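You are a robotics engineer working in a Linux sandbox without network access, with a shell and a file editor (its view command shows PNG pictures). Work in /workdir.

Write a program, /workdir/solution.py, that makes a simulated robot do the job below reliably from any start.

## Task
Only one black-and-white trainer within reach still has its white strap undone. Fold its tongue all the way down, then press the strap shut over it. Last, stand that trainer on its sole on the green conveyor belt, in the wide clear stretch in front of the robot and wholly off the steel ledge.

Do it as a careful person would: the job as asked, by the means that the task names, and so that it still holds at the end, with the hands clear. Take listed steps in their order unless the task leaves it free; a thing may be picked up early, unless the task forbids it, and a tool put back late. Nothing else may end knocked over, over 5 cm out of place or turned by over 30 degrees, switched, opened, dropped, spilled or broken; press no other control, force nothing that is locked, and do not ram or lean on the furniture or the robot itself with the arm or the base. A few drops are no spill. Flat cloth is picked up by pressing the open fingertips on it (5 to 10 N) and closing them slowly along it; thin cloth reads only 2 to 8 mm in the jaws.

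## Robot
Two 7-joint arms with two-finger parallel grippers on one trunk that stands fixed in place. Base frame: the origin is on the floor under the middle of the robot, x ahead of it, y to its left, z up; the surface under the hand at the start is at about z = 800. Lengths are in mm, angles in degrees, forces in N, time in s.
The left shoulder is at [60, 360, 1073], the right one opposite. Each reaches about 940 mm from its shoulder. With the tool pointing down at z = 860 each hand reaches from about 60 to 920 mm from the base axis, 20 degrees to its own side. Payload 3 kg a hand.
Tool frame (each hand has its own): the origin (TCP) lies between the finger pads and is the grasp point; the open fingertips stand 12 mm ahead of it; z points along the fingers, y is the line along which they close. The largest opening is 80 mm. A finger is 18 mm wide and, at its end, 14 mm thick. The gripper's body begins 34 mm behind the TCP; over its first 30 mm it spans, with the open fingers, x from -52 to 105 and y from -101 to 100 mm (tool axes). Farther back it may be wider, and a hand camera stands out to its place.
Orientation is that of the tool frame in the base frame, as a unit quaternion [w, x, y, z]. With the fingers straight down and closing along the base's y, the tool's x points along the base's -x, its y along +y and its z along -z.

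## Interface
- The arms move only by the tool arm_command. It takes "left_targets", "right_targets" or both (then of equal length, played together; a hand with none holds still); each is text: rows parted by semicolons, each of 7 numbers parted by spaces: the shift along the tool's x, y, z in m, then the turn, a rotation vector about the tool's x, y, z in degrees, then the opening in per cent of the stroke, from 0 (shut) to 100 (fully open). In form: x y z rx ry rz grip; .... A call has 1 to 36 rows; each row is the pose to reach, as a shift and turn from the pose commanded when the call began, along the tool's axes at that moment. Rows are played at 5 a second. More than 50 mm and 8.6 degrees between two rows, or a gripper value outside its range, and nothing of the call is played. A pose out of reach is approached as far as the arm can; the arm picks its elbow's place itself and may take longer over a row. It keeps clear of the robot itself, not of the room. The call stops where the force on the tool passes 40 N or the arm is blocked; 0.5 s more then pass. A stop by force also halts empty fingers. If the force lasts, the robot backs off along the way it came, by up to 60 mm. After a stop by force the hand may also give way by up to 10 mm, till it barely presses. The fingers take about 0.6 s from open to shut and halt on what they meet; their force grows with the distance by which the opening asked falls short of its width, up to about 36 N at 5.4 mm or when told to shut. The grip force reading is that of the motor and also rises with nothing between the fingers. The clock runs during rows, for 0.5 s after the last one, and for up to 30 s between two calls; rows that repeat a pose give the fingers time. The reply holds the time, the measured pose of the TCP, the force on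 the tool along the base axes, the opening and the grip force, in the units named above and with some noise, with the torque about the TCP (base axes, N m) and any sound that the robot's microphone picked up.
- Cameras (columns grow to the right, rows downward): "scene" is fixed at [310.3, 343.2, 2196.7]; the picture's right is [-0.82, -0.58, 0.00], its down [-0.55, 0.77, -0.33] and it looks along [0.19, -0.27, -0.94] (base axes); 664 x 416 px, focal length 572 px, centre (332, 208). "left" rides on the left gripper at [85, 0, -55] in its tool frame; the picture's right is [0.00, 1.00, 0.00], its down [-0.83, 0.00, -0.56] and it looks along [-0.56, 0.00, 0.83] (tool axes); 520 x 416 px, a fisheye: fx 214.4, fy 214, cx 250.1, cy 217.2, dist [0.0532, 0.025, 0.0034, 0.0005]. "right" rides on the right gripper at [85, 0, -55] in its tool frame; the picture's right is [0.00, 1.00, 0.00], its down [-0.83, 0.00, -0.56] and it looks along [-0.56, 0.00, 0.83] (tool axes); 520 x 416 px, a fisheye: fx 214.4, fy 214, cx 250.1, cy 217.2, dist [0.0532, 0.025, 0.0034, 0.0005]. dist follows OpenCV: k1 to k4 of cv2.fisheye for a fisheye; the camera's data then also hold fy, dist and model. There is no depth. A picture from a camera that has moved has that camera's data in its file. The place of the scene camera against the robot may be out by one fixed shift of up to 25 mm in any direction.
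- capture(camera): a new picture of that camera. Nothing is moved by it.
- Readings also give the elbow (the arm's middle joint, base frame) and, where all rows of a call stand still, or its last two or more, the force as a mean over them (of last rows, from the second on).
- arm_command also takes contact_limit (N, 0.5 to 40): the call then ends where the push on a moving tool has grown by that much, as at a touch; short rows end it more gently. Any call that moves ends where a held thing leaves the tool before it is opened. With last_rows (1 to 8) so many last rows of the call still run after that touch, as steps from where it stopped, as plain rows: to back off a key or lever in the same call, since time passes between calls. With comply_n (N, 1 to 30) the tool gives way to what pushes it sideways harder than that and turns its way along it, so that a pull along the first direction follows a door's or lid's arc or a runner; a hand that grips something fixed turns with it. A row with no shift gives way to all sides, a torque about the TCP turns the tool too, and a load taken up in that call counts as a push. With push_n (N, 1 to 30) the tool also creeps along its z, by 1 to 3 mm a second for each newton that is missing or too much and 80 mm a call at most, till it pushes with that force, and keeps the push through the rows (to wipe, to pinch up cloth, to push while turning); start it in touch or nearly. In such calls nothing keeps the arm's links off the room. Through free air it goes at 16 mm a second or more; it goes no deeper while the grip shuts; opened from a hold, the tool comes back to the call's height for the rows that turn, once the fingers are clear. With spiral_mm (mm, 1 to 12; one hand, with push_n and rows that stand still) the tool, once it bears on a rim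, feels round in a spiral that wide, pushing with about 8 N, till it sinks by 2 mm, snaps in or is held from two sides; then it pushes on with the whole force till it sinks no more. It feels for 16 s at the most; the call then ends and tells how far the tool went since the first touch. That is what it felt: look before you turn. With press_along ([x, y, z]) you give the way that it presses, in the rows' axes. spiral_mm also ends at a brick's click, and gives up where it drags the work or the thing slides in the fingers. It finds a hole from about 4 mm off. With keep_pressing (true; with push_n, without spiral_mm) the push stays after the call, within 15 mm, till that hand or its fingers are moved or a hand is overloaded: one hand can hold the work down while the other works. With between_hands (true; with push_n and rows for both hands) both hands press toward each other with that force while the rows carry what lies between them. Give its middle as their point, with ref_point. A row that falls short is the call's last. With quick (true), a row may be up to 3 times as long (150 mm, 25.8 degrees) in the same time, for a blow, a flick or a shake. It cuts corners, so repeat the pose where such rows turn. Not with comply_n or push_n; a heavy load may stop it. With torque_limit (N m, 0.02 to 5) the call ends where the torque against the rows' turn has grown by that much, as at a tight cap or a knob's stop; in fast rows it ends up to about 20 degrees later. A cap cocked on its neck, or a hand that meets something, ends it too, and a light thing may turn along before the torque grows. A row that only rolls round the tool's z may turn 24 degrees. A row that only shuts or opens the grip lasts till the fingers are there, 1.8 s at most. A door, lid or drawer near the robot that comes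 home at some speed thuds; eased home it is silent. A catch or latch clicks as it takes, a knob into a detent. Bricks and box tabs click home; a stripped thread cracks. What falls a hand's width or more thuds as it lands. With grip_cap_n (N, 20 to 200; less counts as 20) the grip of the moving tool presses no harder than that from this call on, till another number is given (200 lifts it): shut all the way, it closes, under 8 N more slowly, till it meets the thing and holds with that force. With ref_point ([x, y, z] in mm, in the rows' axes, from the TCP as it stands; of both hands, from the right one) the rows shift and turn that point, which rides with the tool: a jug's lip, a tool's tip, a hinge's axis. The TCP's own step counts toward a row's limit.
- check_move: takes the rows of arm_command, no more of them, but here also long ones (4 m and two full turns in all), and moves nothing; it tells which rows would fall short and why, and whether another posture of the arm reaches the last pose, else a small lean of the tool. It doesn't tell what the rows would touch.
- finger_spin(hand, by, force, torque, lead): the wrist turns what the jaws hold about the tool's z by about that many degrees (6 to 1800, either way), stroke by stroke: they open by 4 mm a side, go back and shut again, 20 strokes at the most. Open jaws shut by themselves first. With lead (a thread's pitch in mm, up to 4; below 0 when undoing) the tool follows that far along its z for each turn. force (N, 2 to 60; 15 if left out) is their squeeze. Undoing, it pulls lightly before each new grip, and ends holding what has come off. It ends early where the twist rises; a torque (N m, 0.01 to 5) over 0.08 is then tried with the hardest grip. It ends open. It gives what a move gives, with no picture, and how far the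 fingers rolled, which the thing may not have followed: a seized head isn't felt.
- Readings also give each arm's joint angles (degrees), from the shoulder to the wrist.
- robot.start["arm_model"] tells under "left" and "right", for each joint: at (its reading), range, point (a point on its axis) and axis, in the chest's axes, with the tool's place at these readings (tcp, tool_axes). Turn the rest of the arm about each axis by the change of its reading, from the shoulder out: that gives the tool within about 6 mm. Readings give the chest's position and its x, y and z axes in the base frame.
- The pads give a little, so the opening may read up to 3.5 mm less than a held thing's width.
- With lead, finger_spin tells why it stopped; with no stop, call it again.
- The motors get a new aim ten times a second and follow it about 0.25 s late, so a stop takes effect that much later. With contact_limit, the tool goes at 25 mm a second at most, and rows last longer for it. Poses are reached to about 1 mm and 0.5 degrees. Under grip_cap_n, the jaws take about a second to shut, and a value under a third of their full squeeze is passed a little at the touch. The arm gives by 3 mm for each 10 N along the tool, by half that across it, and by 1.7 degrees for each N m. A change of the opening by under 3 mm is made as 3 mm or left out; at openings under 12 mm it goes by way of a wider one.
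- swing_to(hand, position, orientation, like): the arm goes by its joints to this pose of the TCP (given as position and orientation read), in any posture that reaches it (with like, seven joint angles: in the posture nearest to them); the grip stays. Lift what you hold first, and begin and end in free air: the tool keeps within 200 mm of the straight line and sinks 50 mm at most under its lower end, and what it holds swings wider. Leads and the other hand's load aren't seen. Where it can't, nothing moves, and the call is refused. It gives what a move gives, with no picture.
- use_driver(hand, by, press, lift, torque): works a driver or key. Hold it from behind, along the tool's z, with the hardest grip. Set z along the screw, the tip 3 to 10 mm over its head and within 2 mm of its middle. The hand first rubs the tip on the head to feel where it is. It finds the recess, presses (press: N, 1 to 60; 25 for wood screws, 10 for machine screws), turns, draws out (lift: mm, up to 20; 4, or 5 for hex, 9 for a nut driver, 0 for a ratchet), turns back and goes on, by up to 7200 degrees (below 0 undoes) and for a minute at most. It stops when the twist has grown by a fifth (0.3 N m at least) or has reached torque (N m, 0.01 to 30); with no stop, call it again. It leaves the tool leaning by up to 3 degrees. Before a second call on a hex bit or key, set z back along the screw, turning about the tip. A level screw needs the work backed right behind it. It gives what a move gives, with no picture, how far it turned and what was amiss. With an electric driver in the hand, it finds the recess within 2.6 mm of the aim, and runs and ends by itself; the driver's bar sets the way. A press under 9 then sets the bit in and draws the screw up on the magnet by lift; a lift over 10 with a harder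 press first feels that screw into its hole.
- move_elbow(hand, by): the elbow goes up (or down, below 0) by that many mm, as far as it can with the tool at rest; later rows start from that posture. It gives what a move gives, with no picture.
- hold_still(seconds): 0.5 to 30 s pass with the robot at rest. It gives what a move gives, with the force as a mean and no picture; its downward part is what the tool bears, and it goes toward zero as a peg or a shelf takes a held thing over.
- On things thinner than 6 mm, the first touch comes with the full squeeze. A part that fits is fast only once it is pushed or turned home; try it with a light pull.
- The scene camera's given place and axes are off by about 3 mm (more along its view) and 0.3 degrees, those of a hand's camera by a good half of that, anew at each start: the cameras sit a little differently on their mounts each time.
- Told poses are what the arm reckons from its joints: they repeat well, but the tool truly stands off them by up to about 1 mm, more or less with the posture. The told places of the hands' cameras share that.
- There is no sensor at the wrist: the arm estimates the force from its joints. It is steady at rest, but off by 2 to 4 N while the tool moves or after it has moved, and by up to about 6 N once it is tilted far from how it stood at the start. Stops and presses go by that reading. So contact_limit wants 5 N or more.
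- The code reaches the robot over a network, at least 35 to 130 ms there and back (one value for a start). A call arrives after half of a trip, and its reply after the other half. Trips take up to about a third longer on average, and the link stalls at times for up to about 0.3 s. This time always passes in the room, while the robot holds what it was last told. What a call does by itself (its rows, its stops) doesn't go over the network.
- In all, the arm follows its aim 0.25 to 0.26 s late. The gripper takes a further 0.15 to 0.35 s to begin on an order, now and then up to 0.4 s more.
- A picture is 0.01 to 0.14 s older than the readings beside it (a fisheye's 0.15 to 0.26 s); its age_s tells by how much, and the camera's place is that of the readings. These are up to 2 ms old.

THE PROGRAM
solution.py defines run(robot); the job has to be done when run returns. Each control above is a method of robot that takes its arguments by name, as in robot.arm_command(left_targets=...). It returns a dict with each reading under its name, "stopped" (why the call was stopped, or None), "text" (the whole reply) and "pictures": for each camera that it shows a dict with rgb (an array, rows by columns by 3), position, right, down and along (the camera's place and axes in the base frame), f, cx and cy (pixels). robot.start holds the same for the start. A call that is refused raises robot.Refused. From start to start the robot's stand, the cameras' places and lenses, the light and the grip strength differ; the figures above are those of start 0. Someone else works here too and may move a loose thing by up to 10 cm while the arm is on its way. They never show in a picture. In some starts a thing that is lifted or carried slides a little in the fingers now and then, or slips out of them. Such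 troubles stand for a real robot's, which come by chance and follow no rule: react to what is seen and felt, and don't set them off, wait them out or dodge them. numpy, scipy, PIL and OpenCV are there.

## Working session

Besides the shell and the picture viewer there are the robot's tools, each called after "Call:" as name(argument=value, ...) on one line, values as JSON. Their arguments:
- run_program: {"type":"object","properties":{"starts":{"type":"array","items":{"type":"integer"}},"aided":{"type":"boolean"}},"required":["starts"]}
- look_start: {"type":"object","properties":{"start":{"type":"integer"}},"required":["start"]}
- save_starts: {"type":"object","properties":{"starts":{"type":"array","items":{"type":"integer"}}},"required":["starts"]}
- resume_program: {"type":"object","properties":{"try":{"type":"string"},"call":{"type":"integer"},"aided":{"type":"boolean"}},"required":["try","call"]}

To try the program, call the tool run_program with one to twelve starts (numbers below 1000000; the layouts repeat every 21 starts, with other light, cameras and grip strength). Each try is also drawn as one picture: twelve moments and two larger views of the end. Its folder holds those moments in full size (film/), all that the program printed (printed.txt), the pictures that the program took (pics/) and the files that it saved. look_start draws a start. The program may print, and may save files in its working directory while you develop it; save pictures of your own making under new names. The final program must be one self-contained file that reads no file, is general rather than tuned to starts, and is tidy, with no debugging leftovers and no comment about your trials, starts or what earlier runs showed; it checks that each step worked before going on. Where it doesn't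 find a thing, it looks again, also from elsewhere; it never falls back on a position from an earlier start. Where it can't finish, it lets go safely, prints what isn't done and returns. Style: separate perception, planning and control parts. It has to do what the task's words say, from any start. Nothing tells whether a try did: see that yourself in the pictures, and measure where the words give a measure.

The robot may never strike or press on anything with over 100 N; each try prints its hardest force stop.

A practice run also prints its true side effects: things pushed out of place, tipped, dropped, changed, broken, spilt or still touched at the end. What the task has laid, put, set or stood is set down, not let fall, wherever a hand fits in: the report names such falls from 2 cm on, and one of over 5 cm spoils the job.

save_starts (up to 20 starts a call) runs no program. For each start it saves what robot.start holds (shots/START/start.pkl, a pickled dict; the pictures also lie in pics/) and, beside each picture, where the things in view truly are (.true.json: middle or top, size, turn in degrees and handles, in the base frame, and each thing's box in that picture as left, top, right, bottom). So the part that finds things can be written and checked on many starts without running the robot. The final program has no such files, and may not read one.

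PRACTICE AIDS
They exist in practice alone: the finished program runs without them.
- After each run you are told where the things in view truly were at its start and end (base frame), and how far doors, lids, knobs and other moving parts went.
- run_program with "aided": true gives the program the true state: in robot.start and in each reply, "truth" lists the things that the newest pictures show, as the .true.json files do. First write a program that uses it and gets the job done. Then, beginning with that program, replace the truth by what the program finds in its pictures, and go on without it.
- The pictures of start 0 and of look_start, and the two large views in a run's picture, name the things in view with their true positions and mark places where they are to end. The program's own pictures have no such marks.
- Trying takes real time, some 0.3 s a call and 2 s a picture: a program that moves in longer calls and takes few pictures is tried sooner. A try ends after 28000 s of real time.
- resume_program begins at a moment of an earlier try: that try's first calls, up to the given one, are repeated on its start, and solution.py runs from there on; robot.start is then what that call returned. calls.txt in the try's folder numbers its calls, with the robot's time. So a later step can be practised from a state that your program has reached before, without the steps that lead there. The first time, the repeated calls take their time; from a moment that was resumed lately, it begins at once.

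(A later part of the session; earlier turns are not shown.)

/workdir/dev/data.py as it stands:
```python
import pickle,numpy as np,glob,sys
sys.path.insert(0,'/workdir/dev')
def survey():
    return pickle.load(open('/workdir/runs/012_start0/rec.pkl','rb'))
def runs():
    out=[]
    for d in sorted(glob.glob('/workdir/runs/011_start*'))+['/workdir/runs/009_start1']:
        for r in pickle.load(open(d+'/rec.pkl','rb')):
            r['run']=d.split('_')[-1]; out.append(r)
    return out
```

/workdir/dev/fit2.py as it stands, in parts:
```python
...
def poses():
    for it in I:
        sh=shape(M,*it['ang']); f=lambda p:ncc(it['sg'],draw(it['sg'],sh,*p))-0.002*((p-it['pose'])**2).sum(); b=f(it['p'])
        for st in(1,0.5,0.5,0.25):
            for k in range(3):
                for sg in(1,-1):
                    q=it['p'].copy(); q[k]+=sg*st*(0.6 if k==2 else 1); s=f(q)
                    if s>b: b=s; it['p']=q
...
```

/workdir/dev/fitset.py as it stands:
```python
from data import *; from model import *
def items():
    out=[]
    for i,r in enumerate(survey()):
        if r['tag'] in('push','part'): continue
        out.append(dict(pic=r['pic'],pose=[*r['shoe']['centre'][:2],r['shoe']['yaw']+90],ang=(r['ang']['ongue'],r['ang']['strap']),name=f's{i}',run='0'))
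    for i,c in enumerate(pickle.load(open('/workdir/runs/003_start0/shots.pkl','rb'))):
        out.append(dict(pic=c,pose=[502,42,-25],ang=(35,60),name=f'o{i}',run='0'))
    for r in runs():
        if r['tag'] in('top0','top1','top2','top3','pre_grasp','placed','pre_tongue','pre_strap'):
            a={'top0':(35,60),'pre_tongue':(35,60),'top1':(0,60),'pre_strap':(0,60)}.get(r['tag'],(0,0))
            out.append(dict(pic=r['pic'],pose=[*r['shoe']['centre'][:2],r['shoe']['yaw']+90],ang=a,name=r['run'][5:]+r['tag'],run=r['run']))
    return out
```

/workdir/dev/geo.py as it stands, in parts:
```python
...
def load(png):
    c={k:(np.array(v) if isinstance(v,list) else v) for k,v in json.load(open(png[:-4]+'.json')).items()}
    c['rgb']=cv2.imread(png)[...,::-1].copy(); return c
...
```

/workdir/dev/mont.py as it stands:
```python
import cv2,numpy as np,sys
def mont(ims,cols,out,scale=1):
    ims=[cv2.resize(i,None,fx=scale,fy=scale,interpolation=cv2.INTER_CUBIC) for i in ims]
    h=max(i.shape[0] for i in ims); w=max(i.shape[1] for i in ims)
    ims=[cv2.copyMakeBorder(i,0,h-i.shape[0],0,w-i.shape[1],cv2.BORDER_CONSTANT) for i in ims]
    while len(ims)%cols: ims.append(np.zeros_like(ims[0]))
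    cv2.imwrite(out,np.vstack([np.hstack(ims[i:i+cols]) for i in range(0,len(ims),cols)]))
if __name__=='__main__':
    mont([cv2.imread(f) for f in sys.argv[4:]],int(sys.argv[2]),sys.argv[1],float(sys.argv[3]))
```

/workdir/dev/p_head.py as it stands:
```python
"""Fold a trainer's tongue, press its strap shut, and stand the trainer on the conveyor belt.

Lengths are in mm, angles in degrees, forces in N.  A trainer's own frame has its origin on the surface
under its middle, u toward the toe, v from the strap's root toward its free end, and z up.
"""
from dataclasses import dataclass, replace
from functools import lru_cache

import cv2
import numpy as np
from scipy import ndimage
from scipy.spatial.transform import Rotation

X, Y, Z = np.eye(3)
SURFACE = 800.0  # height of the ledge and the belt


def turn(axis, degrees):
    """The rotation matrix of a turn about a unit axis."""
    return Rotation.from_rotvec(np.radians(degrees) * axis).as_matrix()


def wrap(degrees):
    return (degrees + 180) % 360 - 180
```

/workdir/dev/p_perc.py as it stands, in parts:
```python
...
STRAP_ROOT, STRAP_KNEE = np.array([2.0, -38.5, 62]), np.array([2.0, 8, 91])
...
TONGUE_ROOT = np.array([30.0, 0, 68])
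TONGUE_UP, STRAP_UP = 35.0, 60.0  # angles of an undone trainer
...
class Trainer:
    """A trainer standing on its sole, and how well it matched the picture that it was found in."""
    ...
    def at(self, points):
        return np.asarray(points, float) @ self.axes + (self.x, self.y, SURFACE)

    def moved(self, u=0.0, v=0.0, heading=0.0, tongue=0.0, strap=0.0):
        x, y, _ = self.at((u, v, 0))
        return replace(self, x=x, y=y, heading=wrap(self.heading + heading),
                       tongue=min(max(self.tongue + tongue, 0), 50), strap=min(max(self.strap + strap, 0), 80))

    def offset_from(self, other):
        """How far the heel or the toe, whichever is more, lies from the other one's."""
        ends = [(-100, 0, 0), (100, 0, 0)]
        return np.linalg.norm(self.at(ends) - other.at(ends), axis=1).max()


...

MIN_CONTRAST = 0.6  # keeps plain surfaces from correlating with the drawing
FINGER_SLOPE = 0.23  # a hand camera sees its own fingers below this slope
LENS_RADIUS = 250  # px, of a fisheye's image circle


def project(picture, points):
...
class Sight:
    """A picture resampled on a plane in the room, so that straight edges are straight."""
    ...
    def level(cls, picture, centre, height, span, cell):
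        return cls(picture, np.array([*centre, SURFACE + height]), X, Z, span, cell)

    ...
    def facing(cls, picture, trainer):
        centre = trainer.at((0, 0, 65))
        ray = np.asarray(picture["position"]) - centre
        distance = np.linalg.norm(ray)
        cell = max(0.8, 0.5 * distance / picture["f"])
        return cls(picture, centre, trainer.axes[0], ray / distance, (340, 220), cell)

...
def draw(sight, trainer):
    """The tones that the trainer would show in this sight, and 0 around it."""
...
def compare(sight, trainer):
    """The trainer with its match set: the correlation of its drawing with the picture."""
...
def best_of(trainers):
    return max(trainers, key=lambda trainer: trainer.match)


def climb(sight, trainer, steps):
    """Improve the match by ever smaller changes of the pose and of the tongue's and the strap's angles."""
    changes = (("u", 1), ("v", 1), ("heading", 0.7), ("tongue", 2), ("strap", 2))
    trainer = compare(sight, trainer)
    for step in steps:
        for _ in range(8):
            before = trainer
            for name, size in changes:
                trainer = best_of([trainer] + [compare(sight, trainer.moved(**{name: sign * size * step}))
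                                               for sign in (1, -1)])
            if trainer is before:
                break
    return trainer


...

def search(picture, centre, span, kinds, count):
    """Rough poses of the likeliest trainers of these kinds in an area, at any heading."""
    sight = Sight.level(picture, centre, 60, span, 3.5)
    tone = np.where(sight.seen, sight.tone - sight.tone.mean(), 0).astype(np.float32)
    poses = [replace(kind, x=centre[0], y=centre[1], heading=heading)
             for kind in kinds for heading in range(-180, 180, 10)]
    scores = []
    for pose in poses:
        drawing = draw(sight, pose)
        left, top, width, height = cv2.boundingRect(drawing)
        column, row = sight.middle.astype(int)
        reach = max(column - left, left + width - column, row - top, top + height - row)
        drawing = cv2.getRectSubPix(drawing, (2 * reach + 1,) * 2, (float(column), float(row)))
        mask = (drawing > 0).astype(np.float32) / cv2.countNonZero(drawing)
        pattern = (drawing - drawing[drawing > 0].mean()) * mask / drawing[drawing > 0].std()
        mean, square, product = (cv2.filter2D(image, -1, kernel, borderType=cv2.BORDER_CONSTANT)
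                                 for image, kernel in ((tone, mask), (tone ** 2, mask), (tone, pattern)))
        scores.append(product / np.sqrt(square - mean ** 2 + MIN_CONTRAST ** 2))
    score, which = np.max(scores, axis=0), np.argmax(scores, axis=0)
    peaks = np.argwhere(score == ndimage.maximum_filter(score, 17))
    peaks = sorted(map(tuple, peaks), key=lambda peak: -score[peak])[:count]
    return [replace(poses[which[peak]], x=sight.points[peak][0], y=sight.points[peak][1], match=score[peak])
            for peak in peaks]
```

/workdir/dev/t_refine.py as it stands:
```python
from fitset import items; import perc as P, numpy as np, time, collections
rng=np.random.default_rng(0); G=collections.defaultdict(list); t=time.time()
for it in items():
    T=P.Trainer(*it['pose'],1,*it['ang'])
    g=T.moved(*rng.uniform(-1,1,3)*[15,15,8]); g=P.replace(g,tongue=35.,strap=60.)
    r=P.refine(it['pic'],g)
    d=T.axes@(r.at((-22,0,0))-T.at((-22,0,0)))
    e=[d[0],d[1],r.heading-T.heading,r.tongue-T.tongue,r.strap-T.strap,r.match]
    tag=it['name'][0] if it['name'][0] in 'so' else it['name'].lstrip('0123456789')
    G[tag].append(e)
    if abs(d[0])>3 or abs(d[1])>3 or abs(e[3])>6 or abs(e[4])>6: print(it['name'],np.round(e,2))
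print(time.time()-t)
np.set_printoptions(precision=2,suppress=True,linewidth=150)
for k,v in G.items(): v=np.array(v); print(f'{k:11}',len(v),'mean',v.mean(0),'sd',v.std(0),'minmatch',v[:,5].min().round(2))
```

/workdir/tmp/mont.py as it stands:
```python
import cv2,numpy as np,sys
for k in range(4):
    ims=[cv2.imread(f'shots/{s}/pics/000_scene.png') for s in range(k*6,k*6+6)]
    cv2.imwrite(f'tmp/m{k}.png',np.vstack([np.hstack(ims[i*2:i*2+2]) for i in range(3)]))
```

```bash
cd /workdir/dev; python - <<'E'
s=open('p_perc.py').read()
s=s.replace("""    tone = np.where(sight.seen, sight.tone - sight.tone.mean(), 0).astype(np.float32)
""","""    tone = cv2.GaussianBlur((sight.tone - sight.tone.mean()) * sight.seen, (0, 0), 0.9)
""").replace("for heading in range(-180, 180, 10)]","for heading in range(-180, 180, 5)]")
open('p_perc.py','w').write(s)
E
cat p_head.py p_perc.py > perc.py
cat > t_belt.py <<'E'
import numpy as np, pickle, json, time, cv2
from data import runs
from perc import *
from mont import mont
def belt(sight):
    r,g,b=cv2.GaussianBlur(sight.rgb.astype(np.float32),(0,0),0.8).transpose(2,0,1)
    green=(g>1.3*r+4)&(g>0.85*b)&sight.seen
    k=lambda d:cv2.getStructuringElement(cv2.MORPH_ELLIPSE,(int(d/sight.cell)|1,)*2)
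    green=cv2.morphologyEx(green.view(np.uint8),cv2.MORPH_OPEN,k(15))
    return cv2.morphologyEx(green,cv2.MORPH_CLOSE,k(45))>0
pics=[pickle.load(open(f'../shots/{n}/start.pkl','rb'))['pictures']['scene'] for n in range(9,40)]
pics=[r['pic'] for r in runs() if r['tag']=='scene2']+pics
ims=[]
for pic in pics:
    sg=Sight.level(pic,(750,0),0,(900,1100),4.); m=belt(sg)
    d=ndimage.distance_transform_edt(np.pad(m,1))[1:-1,1:-1]*4; k=np.unravel_index(d.argmax(),d.shape)
    im=sg.rgb[...,::-1].copy(); e=m^ndimage.binary_erosion(m); im[e]=(0,0,255); cv2.circle(im,(int(k[1]),int(k[0])),int(d[k]/4),(0,255,255)); ims.append(im)
    print(np.round(sg.points[k][:2]),round(d[k]),end='; ')
mont(ims,8,'../tmp/a.png')
E
python t_belt.py
```

```text
[814.  52.] 228; [834.  48.] 232; [826. 100.] 236; [830. 148.] 234; [834.  52.] 234; [826. 144.] 236; [838.  48.] 232; [834.  44.] 236; [830. 148.] 236; [830.  16.] 228; [822.  44.] 235; [826.  48.] 236; [882. -40.] 188; [826.  44.] 235; [822.  44.] 228; [770. -40.] 176; [862.  12.] 212; [870. -16.] 199; [826.  48.] 236; [814.  52.] 228; [906. -72.] 170; [830. 100.] 236; [850. 156.] 232; [830.  44.] 236; [774. 128.] 195; [830. 140.] 236; [826.  44.] 237; [826. 144.] 234; [826.  48.] 234; [838.  44.] 232; [826.  40.] 236; [842.   0.] 216; [778. -32.] 172; [778. -44.] 166; [814.  48.] 229; [790. -32.] 184; [822.  44.] 233; [818.  44.] 228; [854.  12.] 224; [858.  -8.] 208; 
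```

View /workdir/tmp/a.png

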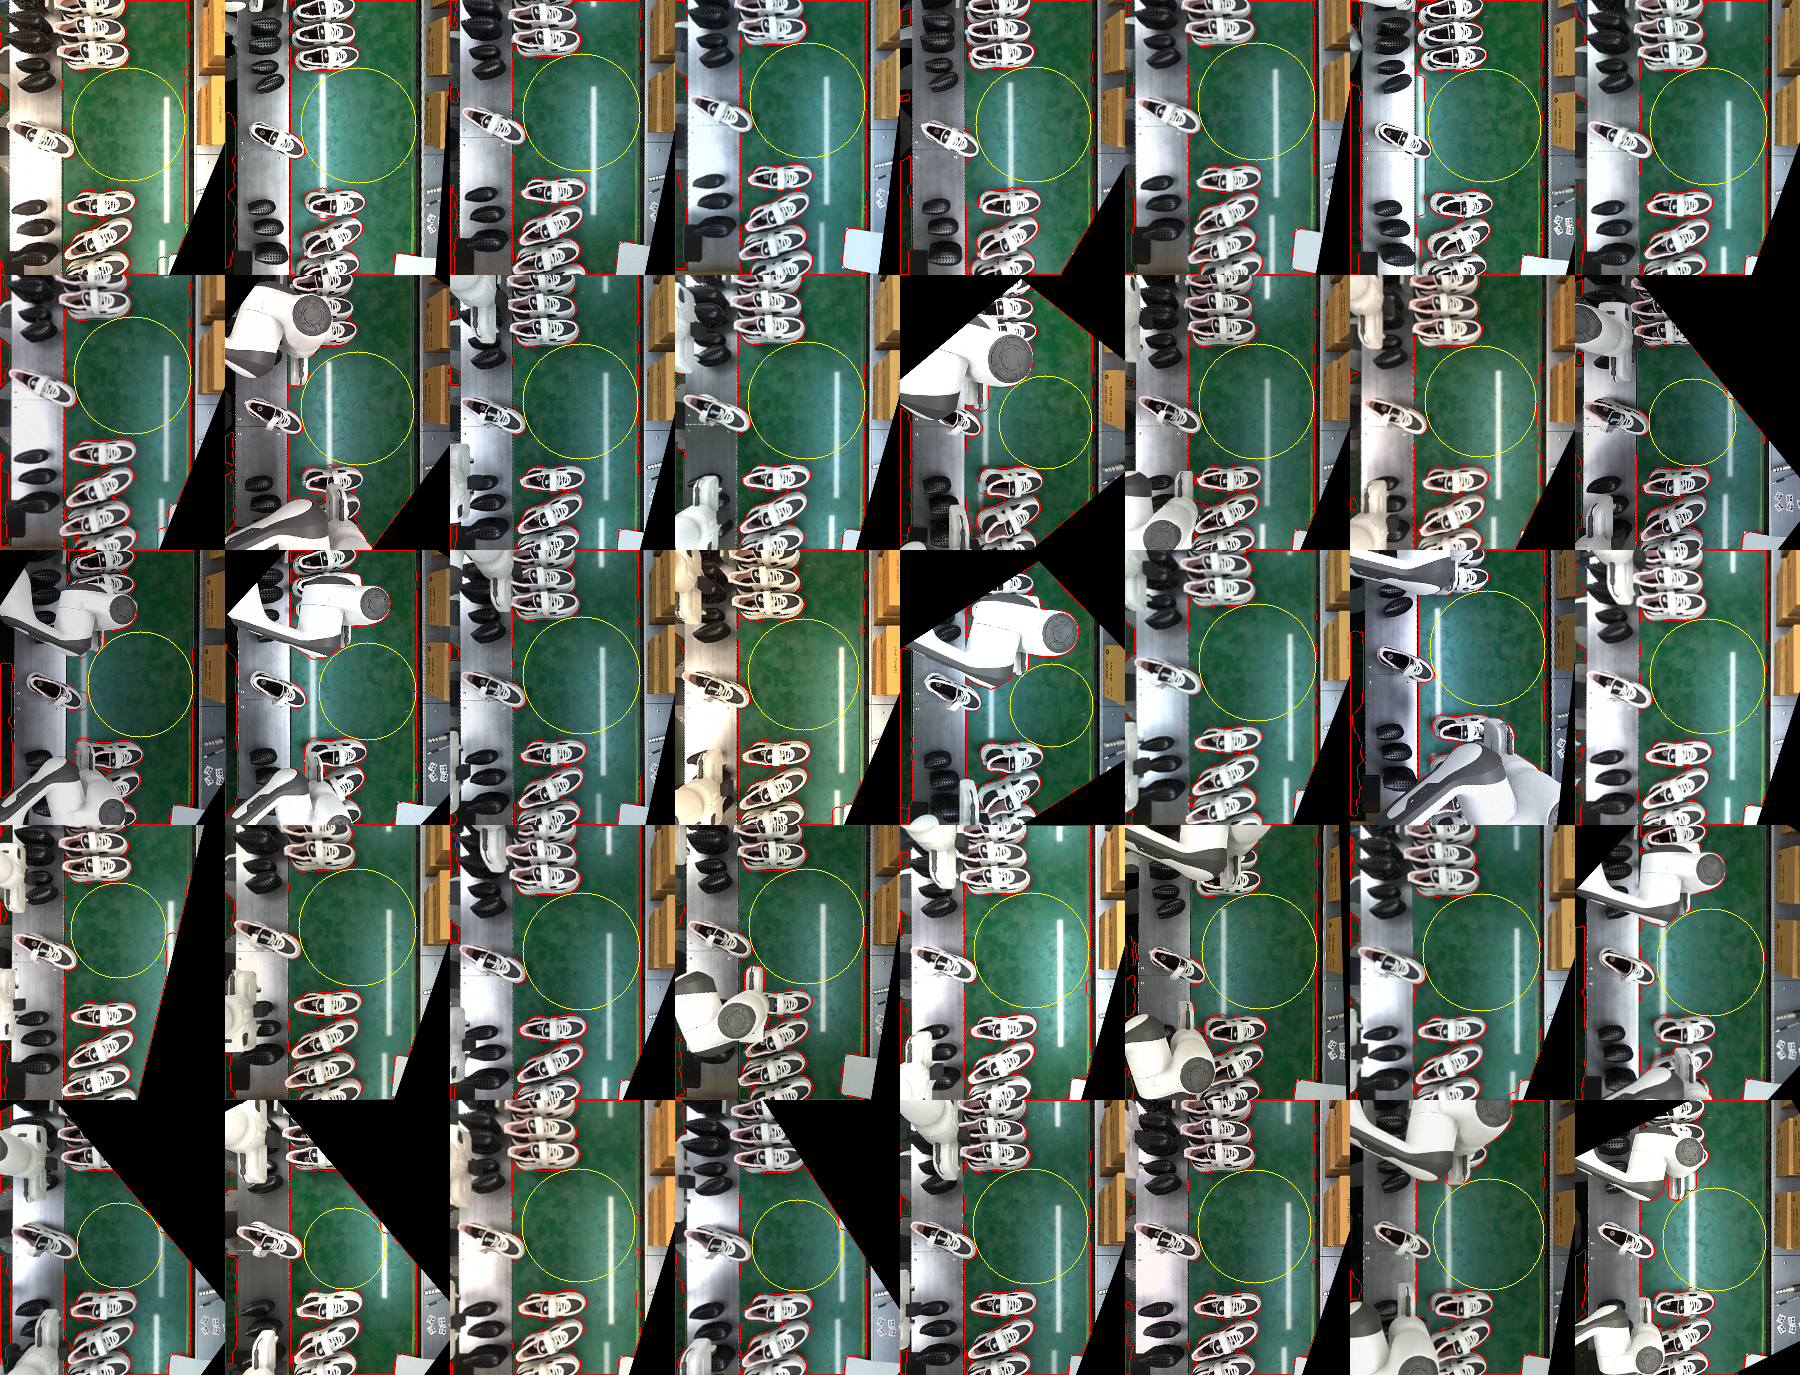

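```bash
cd /workdir/dev; python - <<'E'
s=open('p_perc.py').read()
a=s.index('def climb('); b=s.index('def search(')
s=s[:a]+'''def climb(sight, trainer, steps, hinges=True):
    """Improve the match by ever smaller changes of the pose and, with hinges, of the tongue and the strap."""
    changes = [("u", 1), ("v", 1), ("heading", 0.7)] + [("tongue", 2), ("strap", 2)] * hinges
    trainer = compare(sight, trainer)
    for step in steps:
        for _ in range(8):
            before = trainer
            for name, size in changes:
                trainer = best_of([trainer] + [compare(sight, trainer.moved(**{name: sign * size * step}))
                                               for sign in (1, -1)])
            if trainer is before:
                break
    return trainer


def refine(picture, guess):
    """The trainer that fits the picture best near a guess, whatever its tongue and strap are doing."""
    sight = Sight.facing(picture, guess)
    trainer = best_of(climb(sight, replace(guess, tongue=tongue, strap=strap), (8, 4, 2), hinges=False)
                      for tongue in (0, TONGUE_UP) for strap in (0, STRAP_UP))
    sight = Sight.facing(picture, trainer)
    trainer = best_of(compare(sight, replace(trainer, tongue=tongue, strap=strap))
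                      for tongue in np.linspace(0, TONGUE_UP, 4) for strap in np.linspace(0, STRAP_UP, 5))
    return climb(sight, trainer, (2, 1, 0.5, 0.25))


def still_in_place(picture, trainer):
    """Whether a close picture, which may show only part of the trainer, has it where it is expected."""
    seen = climb(Sight.facing(picture, trainer), trainer, (4, 2, 1), hinges=False)
    return seen.match > GLIMPSE_MATCH and seen.offset_from(trainer) < 9


'''+s[b:]
s=s.replace('''MIN_CONTRAST = 0.6''','''CLOSE_MATCH, FAR_MATCH, GLIMPSE_MATCH = 0.82, 0.7, 0.55  # least matches from right above, afar and aside
MIN_CONTRAST = 0.6''')
s=s.replace('''def search(picture, centre, span, kinds, count):
    """Rough poses of the likeliest trainers of these kinds in an area, at any heading."""''','''def search(picture, centre, span, kinds):
    """The trainers like these in an area of the picture, at any heading, the best match first."""''')
a=s.index('    peaks = sorted(map(tuple')
s=s[:a]+'''    peaks = sorted(map(tuple, peaks), key=lambda peak: -score[peak])[:8]
    found = (refine(picture, replace(poses[which[peak]], x=sight.points[peak][0], y=sight.points[peak][1]))
             for peak in peaks)
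    return sorted((trainer for trainer in found if trainer.match > FAR_MATCH), key=lambda trainer: -trainer.match)


def belt_clearance(picture, trainer):
    """Places (x, y) in front of the robot, and the radius of bare belt around each if the trainer were gone."""
    sight = Sight.level(picture, (750, 0), 0, (900, 1100), 4.0)
    red, green, blue = cv2.split(cv2.GaussianBlur(sight.rgb.astype(np.float32), (0, 0), 0.8))
    belt = (green > 1.3 * red + 4) & (green > 0.85 * blue) & sight.seen
    hidden = ndimage.binary_dilation(draw(sight, trainer), iterations=4)
    belt = belt[tuple(ndimage.distance_transform_edt(hidden, return_distances=False, return_indices=True))]
    belt = belt.view(np.uint8)
    for operation, cells in ((cv2.MORPH_OPEN, 3), (cv2.MORPH_CLOSE, 11)):  # drop specks, bridge lamp reflections
        belt = cv2.morphologyEx(belt, operation, cv2.getStructuringElement(cv2.MORPH_ELLIPSE, (cells, cells)))
    return sight.points[..., :2], ndimage.distance_transform_edt(np.pad(belt, 1))[1:-1, 1:-1] * sight.cell


def mount_offset(picture):
    """How far a hand camera sits to the right of its told place, from the symmetry of the shut finger pads."""
    tone = np.sqrt(picture["rgb"].mean(axis=2)).astype(np.float32)
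    pad_row = picture["cy"] + PAD_ANGLE * picture["fy"]

    def symmetry(shift):
        edges = np.diff(cv2.getRectSubPix(tone, (61, 24), (picture["cx"] + shift, pad_row)))
        return -(edges * edges[:, ::-1]).sum() / ((edges ** 2).sum() + 1e-6)

    shift = max(np.arange(-14, 14.1, 0.25), key=symmetry)
    return -shift * PAD_DISTANCE / picture["f"] if symmetry(shift) > 0.5 else 0.0


'''
s=s.replace('''LENS_RADIUS = 250  # px, of a fisheye's image circle
''','''LENS_RADIUS = 250  # px, of a fisheye's image circle
PAD_ANGLE, PAD_DISTANCE = 0.39, 95.0  # where a hand camera sees the shut finger pads (radians down, mm)
''')
open('p_perc.py','w').write(s)
E
cat > p_plan.py <<'E'
# ----------------------------------------------------------------------------------------------------------
# Planning
# ----------------------------------------------------------------------------------------------------------

DOWN = np.diag([-1.0, 1.0, -1.0])  # fingers straight down, closing along y
FINGERTIP = 12.0  # ahead of the TCP
SHOULDERS = {"left": np.array([60.0, 360.0]), "right": np.array([60.0, -360.0])}
REACH = 790.0  # from the shoulder, level, with the fingers down
GRIP_U, GRIP_Z = -25.0, 72.0  # over the centre of mass and just behind the strap, where the jaws fit
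GRIP_WIDTHS = (62.0, 78.0)
STRAP_TOPS = (86.0, 101.0)  # heights at which a fingertip meets a strap that is shut
CARRY_LIFT = 15.0
MIN_CLEARANCE = 165.0  # bare belt around the middle of the trainer


@dataclass(frozen=True)
class Pose:
    """A pose of the TCP; the columns of axes are the tool's x, y and z."""
    position: np.ndarray
    axes: np.ndarray

    def shifted(self, shift):
        return Pose(self.position + shift, self.axes)


def nearest_side(point):
    return min(SHOULDERS, key=lambda side: np.linalg.norm(point[:2] - SHOULDERS[side]))


def within_reach(trainer):
    middle = np.array([trainer.x, trainer.y])
    return np.linalg.norm(middle - SHOULDERS[nearest_side(middle)]) < REACH


def rest_pose(side):
    return Pose(np.array([400.0, SHOULDERS[side][1] * 4 / 3, SURFACE + 350]), DOWN)


def wide_view(x, y):
    """High up, with the camera taking in some 250 mm on every side of a place."""
    return Pose(np.array([x - 50, y, SURFACE + 420]), DOWN)


def astride(trainer, u, z):
    """Fingers down, on both sides of the trainer, with the camera toward the heel."""
    return Pose(trainer.at((u, 0, z)), turn(Z, trainer.heading) @ DOWN)


def close_view(trainer):
    return astride(trainer, -10, 265)


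def fingertip_poses(trainer, lean, points):
    """Poses that put the shut fingertips at these points, the hand lengthwise and leaning toward -v."""
    axes = turn(Z, trainer.heading) @ turn(X, trainer.foot * lean) @ turn(Z, trainer.foot * 90) @ DOWN
    return [Pose(trainer.at(point) - FINGERTIP * axes[:, 2], axes) for point in points]


def tongue_stroke(trainer):
    """Way points in free air, then the stroke: along the tongue's arc, leaning away from the open strap."""
    arc = [(TONGUE_ROOT[0] + 13.5 - 56 * np.cos(angle), 10, TONGUE_ROOT[2] + 56 * np.sin(angle))
           for angle in np.radians([75, 62, 52, 42, 35])]
    return (fingertip_poses(trainer, -25, [(45, 45, 200), (45, 10, 124)]),
            fingertip_poses(trainer, -25, arc + [(arc[-1][0], 10, 91)]))


def strap_stroke(trainer):
    """Way points in free air, then the stroke: along the strap's arc, and down on it."""
    u, root_v, root_z = STRAP_ROOT
    arc = [(u, root_v - 9 + 50 * np.cos(angle), root_z + 50 * np.sin(angle))
           for angle in np.radians([100, 85, 70, 58, 48])]
    return (fingertip_poses(trainer, 15, [(u, -80, 210), (u, -72, 112)]),
            fingertip_poses(trainer, 15, arc + [(u, -10, 84)]))


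def choose_spot(places, clearance, trainer):
    """The trainer as it is to stand, toe away from the robot, on the roomiest belt in reach; else None."""
    grips = places + (GRIP_U, 0)
    distance = np.min([np.linalg.norm(grips - shoulder, axis=-1) for shoulder in SHOULDERS.values()], axis=0)
    clearance = np.where(distance < REACH, clearance, 0)
    if clearance.max() < MIN_CLEARANCE:
        return None
    x, y = places[np.unravel_index(clearance.argmax(), clearance.shape)]
    return replace(trainer, x=x, y=y, heading=0.0)


def carry_stages(trainer, spot):
    """Grip poses from the trainer to its spot, just clear of the surface and at most 110 mm apart."""
    count = int(np.hypot(spot.x - trainer.x, spot.y - trainer.y) // 110) + 1
    stages = zip(np.linspace(trainer.x, spot.x, count + 1), np.linspace(trainer.y, spot.y, count + 1),
                 np.linspace(trainer.heading, spot.heading, count + 1))
    return [astride(replace(trainer, x=x, y=y, heading=heading), GRIP_U, GRIP_Z + CARRY_LIFT)
            for x, y, heading in stages]


def under_grip(trainer, pose):
    """Where the trainer stands if it is let go at this grip pose."""
    toe = -pose.axes[:, 0]
    x, y, _ = pose.position - GRIP_U * toe
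    return replace(trainer, x=x, y=y, heading=np.degrees(np.arctan2(toe[1], toe[0])))


E
cat > p_ctrl.py <<'E'
# ----------------------------------------------------------------------------------------------------------
# Control
# ----------------------------------------------------------------------------------------------------------

OPEN, SHUT = 100.0, 0.0
MAX_ROWS, MAX_ROW_TURN = 36, 7.5
TONGUE_DOWN, STRAP_SHUT = 5.0, 15.0  # largest angles, as seen, that count as done
ATTEMPTS = 6


class Stuck(Exception):
    """The job can't be taken any further."""


class Arm:
    """One arm with its gripper and its camera."""

    def __init__(self, robot, side):
        self.robot, self.side = robot, side
        self.grip = OPEN
        self.camera_offset = 0.0
        self.read(robot.start)

    def read(self, reply):
        w, x, y, z = reply[f"{self.side}_orientation"]
        self.pose = Pose(np.array(reply[f"{self.side}_position"], float),
                         Rotation.from_quat([x, y, z, w]).as_matrix())
        self.opening = reply[f"{self.side}_opening"]

    def rows(self, poses, step):
        """Short steps through the poses, and one more at the end for the arm to settle."""
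        rows, last = [], self.pose
        for pose in poses:
            shift = pose.position - last.position
            spin = Rotation.from_matrix(last.axes.T @ pose.axes).as_rotvec()
            count = int(max(np.linalg.norm(shift) / step, np.degrees(np.linalg.norm(spin)) / MAX_ROW_TURN)) + 1
            rows += [Pose(last.position + share * shift, last.axes @ Rotation.from_rotvec(share * spin).as_matrix())
                     for share in np.arange(1, count + 1) / count]
            last = pose
        return rows + [last]

    def row_text(self, pose):
        shift = self.pose.axes.T @ (pose.position - self.pose.position) / 1000
        spin = Rotation.from_matrix(self.pose.axes.T @ pose.axes).as_rotvec(degrees=True)
        return " ".join(f"{value:.5f}" for value in (*shift, *spin, self.grip))

    def move(self, *poses, step=40.0, touch=None):
        """Go through the poses, with touch only till it meets that force.  True if nothing stopped it."""
        rows = self.rows(poses, step)
        options = {"contact_limit": touch} if touch else {}
        while rows:
            text = "; ".join(map(self.row_text, rows[:MAX_ROWS]))
            reply = self.robot.arm_command(**{f"{self.side}_targets": text}, **options)
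            self.read(reply)
            if reply["stopped"] or np.linalg.norm(self.pose.position - rows[:MAX_ROWS][-1].position) > 10:
                return False
            rows = rows[MAX_ROWS:]
        return True

    def set_grip(self, grip):
        if grip != self.grip:
            self.grip = grip
            self.move(*[self.pose] * 4)

    def rise(self):
        """Draw the fingers back along themselves till they are above any trainer."""
        missing = SURFACE + 205 - self.pose.position[2]
        if missing > 0:
            self.move(self.pose.shifted(self.pose.axes[:, 2] * missing / self.pose.axes[2, 2]), step=20)

    def rest(self):
        self.rise()
        if np.linalg.norm(self.pose.position - rest_pose(self.side).position) > 10:
            self.move(rest_pose(self.side))

    def look(self):
        reply = self.robot.capture(camera=self.side)
        self.read(reply)
        picture = dict(reply["pictures"][self.side])
        picture["position"] = np.asarray(picture["position"]) + self.camera_offset * np.asarray(picture["right"])
        return picture

    def calibrate(self):
        self.set_grip(SHUT)
        self.camera_offset = mount_offset(self.look())


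class Job:
    """The steps of the job; each looks before it acts and checks its result."""

    def __init__(self, robot):
        self.robot = robot
        self.arms = {side: Arm(robot, side) for side in SHOULDERS}
        self.arm = self.arms["left"]
        self.trainer = None

    # Looking

    def use_arm_near(self, point):
        arm = self.arms[nearest_side(np.asarray(point))]
        if arm is not self.arm:
            self.arm.rest()
        self.arm = arm

    def scene_picture(self):
        self.arm.rest()
        return self.robot.capture(camera="scene")["pictures"]["scene"]

    def picture_from(self, pose):
        self.arm.rise()
        self.arm.move(pose)
        return self.arm.look()

    def look_closely(self, guess):
        """The trainer near a guess as seen from right above it, or None."""
        for _ in range(3):
            seen = refine(self.picture_from(close_view(guess)), guess)
            if seen.match < CLOSE_MATCH:
                return None
            if seen.offset_from(guess) < 20:
                return seen
            guess = seen
        return None

    def sightings(self, places, kinds):
        """Trainers seen from high above each place, or by the scene camera where the place is None."""
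        for place in places:
            if place is None:
                yield from search(self.scene_picture(), (600, 0), (800, 1500), kinds)
            else:
                self.use_arm_near(place)
                yield from search(self.picture_from(wide_view(*place)), place, (600, 600), kinds)

    def locate(self):
        """Look at the trainer anew, and around for it if it has been moved."""
        last = self.trainer
        self.trainer = self.look_closely(last)
        if self.trainer:
            return
        for seen in self.sightings([(last.x, last.y), None, (last.x, last.y + 90), (last.x, last.y - 90)], [last]):
            if np.hypot(seen.x - last.x, seen.y - last.y) < 160:
                self.trainer = self.look_closely(seen)
                if self.trainer:
                    return
        raise Stuck("the trainer is no longer to be seen standing on its sole")

    # Acting

    def approach(self, poses):
        """Go from pose to pose as long as the trainer is seen to stay where it was."""
        return all(self.arm.move(pose, touch=10 if index else None)
                   and still_in_place(self.arm.look(), self.trainer) for index, pose in enumerate(poses))

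    def stroke(self, plan):
        """Push with the shut fingertips.  The height at which they met a firm stop, or None."""
        self.use_arm_near(self.trainer.at((0, 0, 0)))
        self.arm.set_grip(SHUT)
        way, stroke = plan(self.trainer)
        height = None
        if self.approach(way) and not self.arm.move(*stroke, step=4, touch=12):
            height = self.arm.pose.position[2] + FINGERTIP * self.arm.pose.axes[2, 2] - SURFACE
        self.locate()
        return height

    def grasp(self):
        self.arm.set_grip(OPEN)
        if not (self.approach([astride(self.trainer, GRIP_U, 140)])
                and self.arm.move(astride(self.trainer, GRIP_U, GRIP_Z), step=5, touch=8)):
            return False
        self.arm.set_grip(SHUT)
        return GRIP_WIDTHS[0] < self.arm.opening < GRIP_WIDTHS[1]

    def carry(self, spot):
        """Carry the held trainer toward its spot, and set it down there or as soon as it slips."""
        width = self.arm.opening
        try:
            for pose in carry_stages(self.trainer, spot):
                if not self.arm.move(pose, step=12) or abs(self.arm.opening - width) > 1.2:
                    break
        finally:
            if self.arm.opening > GRIP_WIDTHS[0]:
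                depth = self.arm.pose.position[2] - (SURFACE + GRIP_Z - 5)
                self.arm.move(self.arm.pose.shifted(-depth * Z), step=3, touch=6)
            self.trainer = under_grip(self.trainer, self.arm.pose)

    # The steps

    def find_trainer(self):
        for arm in self.arms.values():
            arm.rest()
            arm.calibrate()
        undone = [Trainer(foot=foot, tongue=TONGUE_UP, strap=STRAP_UP) for foot in (1, -1)]
        for seen in self.sightings([None, (520, 0), (520, 300), (520, -300), (750, 200), (750, -200), None], undone):
            if seen.strap > STRAP_SHUT and within_reach(seen):
                self.use_arm_near(seen.at((0, 0, 0)))
                self.trainer = self.look_closely(seen)
                if self.trainer and self.trainer.strap > STRAP_SHUT:
                    return
        raise Stuck("no trainer with its strap undone is to be seen within reach")

    def fold_tongue(self):
        for _ in range(ATTEMPTS):
            self.stroke(tongue_stroke)
            if self.trainer.tongue < TONGUE_DOWN:
                return
        raise Stuck("the tongue doesn't go down")

    def shut_strap(self):
        for _ in range(ATTEMPTS):
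            height = self.stroke(strap_stroke)
            if height and STRAP_TOPS[0] < height < STRAP_TOPS[1] and self.trainer.strap < STRAP_SHUT:
                return
        raise Stuck("the strap doesn't shut")

    def find_spot(self):
        for place in ((740, 0), (700, 120), (700, -120), None):
            picture = self.picture_from(wide_view(*place)) if place else self.scene_picture()
            spot = choose_spot(*belt_clearance(picture, self.trainer), self.trainer)
            if spot:
                return spot
        raise Stuck("no clear stretch of the belt is to be seen within reach")

    def stand_on_belt(self):
        spot = self.find_spot()
        self.use_arm_near(spot.at((0, 0, 0)))
        self.locate()
        for _ in range(2 * ATTEMPTS):
            self.use_arm_near(spot.at((0, 0, 0)))
            if self.grasp():
                self.carry(spot)
            self.arm.set_grip(OPEN)
            self.locate()
            if self.trainer.offset_from(spot) < 25:
                return
        raise Stuck("the trainer can't be carried to the belt")

    def check_fastening(self):
        if self.trainer.tongue > 2 * TONGUE_DOWN or self.trainer.strap > STRAP_SHUT:
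            raise Stuck("the tongue or the strap has come up again")

    def clear_hands(self):
        if self.arm.grip == SHUT and self.arm.opening > 10:
            self.arm.set_grip(OPEN)
        self.arm.rest()


def run(robot):
    job = Job(robot)
    steps = [("find the undone trainer", job.find_trainer),
             ("fold its tongue down", job.fold_tongue),
             ("press its strap shut", job.shut_strap),
             ("stand it on the belt", job.stand_on_belt),
             ("leave it fastened", job.check_fastening)]
    try:
        while steps:
            steps[0][1]()
            steps.pop(0)
        print("Done: the trainer stands fastened on the belt.")
    except (Stuck, robot.Refused) as reason:
        print(f"Stopped: {reason}. Not done: {', '.join(name for name, _ in steps)}.")
    job.clear_hands()
E
cat > p_dbg.py <<'E'


# ---- development logging
import pickle
_REC=[]
def _wrap():
    mv=Arm.move; lk=Arm.look; rd=Arm.read
    def read(s,r): rd(s,r); s.r=r if 'clock' in r else getattr(s,'r',r); s.last=r
    def move(s,*p,**k):
        ok=mv(s,*p,**k); r=s.r
        if not ok or VERBOSE: print(f"  t={r['clock']:.0f} {s.side[0]} {np.round(s.pose.position).astype(int)} err={np.round(s.pose.position-p[-1].position,1)} F={r[s.side+'_contact_force']} o={s.opening}",(r['stopped'] or '')[:50])
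        return ok
    def look(s):
        p=lk(s); _REC.append(dict(pic=p,truth=s.last.get('truth'),t=s.r.get('clock'))); return p
    Arm.read,Arm.move,Arm.look=read,move,look
    f=lambda t:f"({t.x:.1f},{t.y:.1f},{t.heading:.1f}) t{t.tongue:.0f} s{t.strap:.0f} m{t.match:.2f}"
    def tru(t):
        T=[x for x in (_REC[-1]['truth'] or []) if x['name']=='medium black-and-white left trainer' and np.hypot(x['centre'][0]-t.x,x['centre'][1]-t.y)<150]
        if not T: return ''
        c=T[0]['centre']; a=[x['now'] for x in _REC[-1]['truth'] if 'now' in x and 'collar' not in x['name'] and np.hypot(x['centre'][0]-c[0],x['centre'][1]-c[1])<55]
        return f"err {np.round(t.axes[:2,:2]@(np.array([t.x,t.y])-c[:2]),1)} {t.heading-T[0]['yaw']-90:.1f} {a}"
    lc=Job.look_closely
    def look_closely(s,g):
        t=lc(s,g); print(f"{s.arm.r['clock']:.0f} {s.arm.side[0]} see",t and f(t),t and tru(t)); _REC[-1]['seen']=t and t.__dict__; return t
    Job.look_closely=look_closely
    global still_in_place,choose_spot,run
    sp=still_in_place
    def still_in_place(p,t):
        s=climb(Sight.facing(p,t),t,(4,2,1),hinges=False); ok=sp(p,t); _REC[-1]['glimpse']=t.__dict__
        if VERBOSE or not ok: print(f'  glimpse m{s.match:.2f} off {s.offset_from(t):.1f}',ok)
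        return ok
    cs=choose_spot
    def choose_spot(pl,cl,t):
        s=cs(pl,cl,t); print('spot',s and (s.x,s.y),round(cl.max())); _REC[-1]['belt']=t.__dict__; return s
    r0=run
    def run(robot):
        try: r0(robot)
        finally: pickle.dump(_REC,open('rec.pkl','wb'))
VERBOSE=True
_wrap()
E
cat p_head.py p_perc.py > perc.py; cat p_head.py p_perc.py p_plan.py p_ctrl.py > full.py; cat full.py p_dbg.py > ../solution.py; python t_refine.py | tail -22; python -c "import full"
```

```text
6pre_strap [  1.84   2.69   0.19   1.   -60.     0.74]
6pre_grasp [-0.97 -0.77  0.11  1.5  52.    0.94]
7top1 [ 2.11  3.07  0.02  0.   -0.5   0.92]
7pre_strap [ 2.65e+00  4.52e+00  1.00e-02  0.00e+00 -1.40e+01  7.30e-01]
7top2 [ 2.08  3.6  -0.19  0.5   0.    0.91]
8pre_strap [  3.2    2.75  -0.77   0.   -56.     0.75]
8top3 [ 0.51 -3.46 -0.49  0.5   0.    0.9 ]
8pre_grasp [ 0.86 -3.74 -1.08  0.    0.    0.93]
1pre_strap [  0.39   0.06   0.15   0.   -58.5    0.73]
1top3 [-0.64 -3.05 -0.27  2.    0.    0.89]
1pre_grasp [-3.58 -2.8  -0.99  0.    0.    0.9 ]
18.57810640335083
s           40 mean [-0.04  0.98 -0.15  0.15 -0.56  0.88] sd [1.05 0.92 0.47 1.43 3.   0.05] minmatch 0.73
o           13 mean [ 0.23  2.13  0.04 -1.68 -0.19  0.82] sd [ 2.7   1.13  0.55  5.86 11.89  0.1 ] minmatch 0.61
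top0        9 mean [ 0.62 -0.88 -0.22 -0.06 -0.17  0.94] sd [1.01 1.47 0.25 0.16 0.24 0.  ] minmatch 0.93
pre_tongue  9 mean [-0.24  0.27 -0.48 -1.67  2.17  0.83] sd [1.   1.77 0.88 2.04 1.37 0.03] minmatch 0.76
top1        9 mean [ 0.77 -0.28 -0.17  0.33  0.    0.92] sd [1.14 1.57 0.09 0.67 0.47 0.01] minmatch 0.91
pre_strap   9 mean [  1.73   1.62  -0.11   0.17 -47.06   0.73] sd [ 1.21  1.83  0.48  0.33 18.21  0.03] minmatch 0.66
top2        9 mean [ 1.09 -0.62 -0.23  0.28  1.17  0.92] sd [1.05 1.66 0.19 0.34 3.13 0.  ] minmatch 0.91
top3        9 mean [-0.02 -0.67 -0.41  1.33  1.83  0.91] sd [1.49 1.82 0.24 1.13 3.46 0.01] minmatch 0.89
pre_grasp   9 mean [-0.14 -0.4  -0.35  0.5  17.11  0.92] sd [ 2.08  2.67  1.5   0.75 23.86  0.01] minmatch 0.9
placed      9 mean [ 0.03 -0.32 -0.54  0.    0.    0.92] sd [1.55 1.69 0.34 0.   0.   0.01] minmatch 0.9
```

Call:
run_program(starts=[2], aided=true)

```text
start 2: the program crashed; ended at 5 s after 3 calls; force stops 0; side effects: none; picture: runs/013_start2/film.png
truly, at the start (base frame, mm): shoe tongue middle [510.0, -11.0, 898.0], turned to 35.0 degrees (shut 0.0, open 75.0); hook-and-loop strap middle [484.0, -52.0, 891.0], turned to 60.0 degrees (shut 0.0, open 88.0); medium black-and-white left trainer middle [502.0, -8.0, 853.0], turned -115.0 degrees; conveyor belt top [850.0, 30.0, 800.0], turned -90.0 degrees; strap end middle [492.0, -35.0, 946.0], turned to 48.0 degrees (shut 0.0, open 70.0); medium shoe form middle [478.0, 210.0, 855.0], turned -67.0 degrees; large shoe form middle [457.0, 358.0, 883.0], turned -86.0 degrees; medium shoe form middle [478.0, 210.0, 848.0], turned -67.0 degrees; large shoe form middle [457.0, 358.0, 875.0], turned -86.0 degrees; outer side of the collar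 middle [662.0, 276.0, 874.0], turned to -0.0 degrees (shut 0.0, open 28.0); large shoe form middle [457.0, 358.0, 867.0], turned -86.0 degrees; medium shoe form middle [478.0, 210.0, 841.0], turned -67.0 degrees; small shoe form middle [459.0, 275.0, 838.0], turned -84.0 degrees; inner side of the collar middle [691.0, -228.0, 872.0], turned to -0.0 degrees (shut 0.0, open 28.0); large shoe form middle [457.0, 358.0, 860.0], turned -86.0 degrees; medium shoe form middle [478.0, 210.0, 834.0], turned -67.0 degrees
truly, at the end (base frame, mm): shoe tongue middle [510.0, -11.0, 898.0], turned to 35.0 degrees (shut 0.0, open 75.0); hook-and-loop strap middle [484.0, -52.0, 891.0], turned to 60.0 degrees (shut 0.0, open 88.0); medium black-and-white left trainer middle [502.0, -8.0, 853.0], turned -115.0 degrees; conveyor belt top [850.0, 30.0, 800.0], turned -90.0 degrees; strap end middle [492.0, -35.0, 946.0], turned to 48.0 degrees (shut 0.0, open 70.0); inner side of the collar middle [691.0, -228.0, 872.0], turned to -0.0 degrees (shut 0.0, open 28.0); outer side of the collar middle [692.0, -285.0, 872.0], turned to -0.0 degrees (shut 0.0, open 28.0); hook-and-loop strap middle [729.0, -238.0, 885.0], turned to -0.0 degrees (shut 0.0, open 88.0); small shoe form middle [446.0, -276.0, 845.0], turned -84.0 degrees; shoe tongue middle [721.0, -256.0, 880.0], turned to -0.0 degrees (shut 0.0, open 75.0); small shoe form middle [446.0, -276.0, 838.0], turned -84.0 degrees; small shoe form middle [446.0, -276.0, 831.0], turned -84.0 degrees; large shoe form middle [450.0, 535.0, 898.0], turned -74.0 degrees; small shoe form middle [446.0, -276.0, 825.0], turned -84.0 degrees; large shoe form middle [450.0, 535.0, 890.0], turned -74.0 degrees; medium shoe form middle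 [461.0, 425.0, 891.0], turned -89.0 degrees
truly, parts that move: shoe tongue turns from 0 (shut) to 75 (open) degrees: 35 at the start, 35 to 35 on the way, 35 at the end; hook-and-loop strap turns from 0 (shut) to 88 (open) degrees: 60 at the start, 60 to 60 on the way, 60 at the end; strap end turns from 0 (shut) to 70 (open) degrees: 48 at the start, 48 to 48 on the way, 48 at the end; outer side of the collar turns from 0 (shut) to 28 (open) degrees: -0 at the start, -0 to -0 on the way, -0 at the end; inner side of the collar turns from 0 (shut) to 28 (open) degrees: -0 at the start, -0 to -0 on the way, -0 at the end; shoe tongue turns from 0 (shut) to 75 (open) degrees: 35 at the start, 35 to 35 on the way, 35 at the end; hook-and-loop strap turns from 0 (shut) to 88 (open) degrees: 60 at the start, 60 to 60 on the way, 60 at the end; hook-and-loop strap turns from 0 (shut) to 88 (open) degrees: -0 at the start, -0 to -0 on the way, -0 at the end
  t=2 l [ 400  480 1150] err=[-0.1  0.1  0.5] F=[0.9, 0.8, -0.6] o=79.9 
  t=4 l [ 400  480 1150] err=[ 0.2 -0.1  0. ] F=[0.8, 0.9, -0.7] o=0.0 
Traceback (most recent call last):
  File "solution.py", line 715, in run
    try: r0(robot)
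         ~~^^^^^^^
  File "solution.py", line 673, in run
    steps[0][1]()
    ~~~~~~~~~~~^^
  File "solution.py", line 608, in find_trainer
    arm.calibrate()
    ~~~~~~~~~~~~~^^
  File "solution.py", line 502, in calibrate
    self.camera_offset = mount_offset(self.look())
                                      ~~~~~~~~~^^
  File "solution.py", line 692, in look
    p=lk(s); _REC.append(dict(pic=p,truth=s.last.get('truth'),t=s.r.get('clock'))); return p
  File "solution.py", line 495, in look
    self.read(reply)
    ~~~~~~~~~^^^^^^^
  File "solution.py", line 686, in read
    def read(s,r): rd(s,r); s.r=r if 'clock' in r else getattr(s,'r',r); s.last=r
                   ~~^^^^^
  File "solution.py", line 442, in read
    w, x, y, z = reply[f"{self.side}_orientation"]
                 ~~~~~^^^^^^^^^^^^^^^^^^^^^^^^^^^^
KeyError: 'left_orientation'
```

```bash
cd /workdir/dev; python - <<'E'
s=open('p_ctrl.py').read()
s=s.replace('''        reply = self.robot.capture(camera=self.side)
        self.read(reply)
        picture = dict(reply["pictures"][self.side])
''','''        picture = dict(self.robot.capture(camera=self.side)["pictures"][self.side])
''')
open('p_ctrl.py','w').write(s)
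s=open('p_dbg.py').read()
s=s.replace("def read(s,r): rd(s,r); s.r=r if 'clock' in r else getattr(s,'r',r); s.last=r","def read(s,r): rd(s,r); s.r=r")
s=s.replace("truth=s.last.get('truth')","truth=_LAST[0].get('truth')")
s=s.replace("        try: r0(robot)\n","""        cap=robot.capture
        class W:
            def __getattr__(s,n): return getattr(robot,n)
            def capture(s,**k):
                r=cap(**k); _LAST[0]=r
                if k['camera']=='scene': _REC.append(dict(pic=r['pictures']['scene'],truth=r.get('truth')))
                return r
        try: r0(W())
""").replace("_REC=[]","_REC=[]; _LAST=[{}]")
open('p_dbg.py','w').write(s)
E
cat > build.sh <<'E'
cd /workdir/dev; cat p_head.py p_perc.py > perc.py; cat p_head.py p_perc.py p_plan.py p_ctrl.py > full.py; cat full.py "$@" > ../solution.py; python -m py_compile ../solution.py; rm -rf ../__pycache__
E
sh build.sh p_dbg.py
```

```text
(no output)
```

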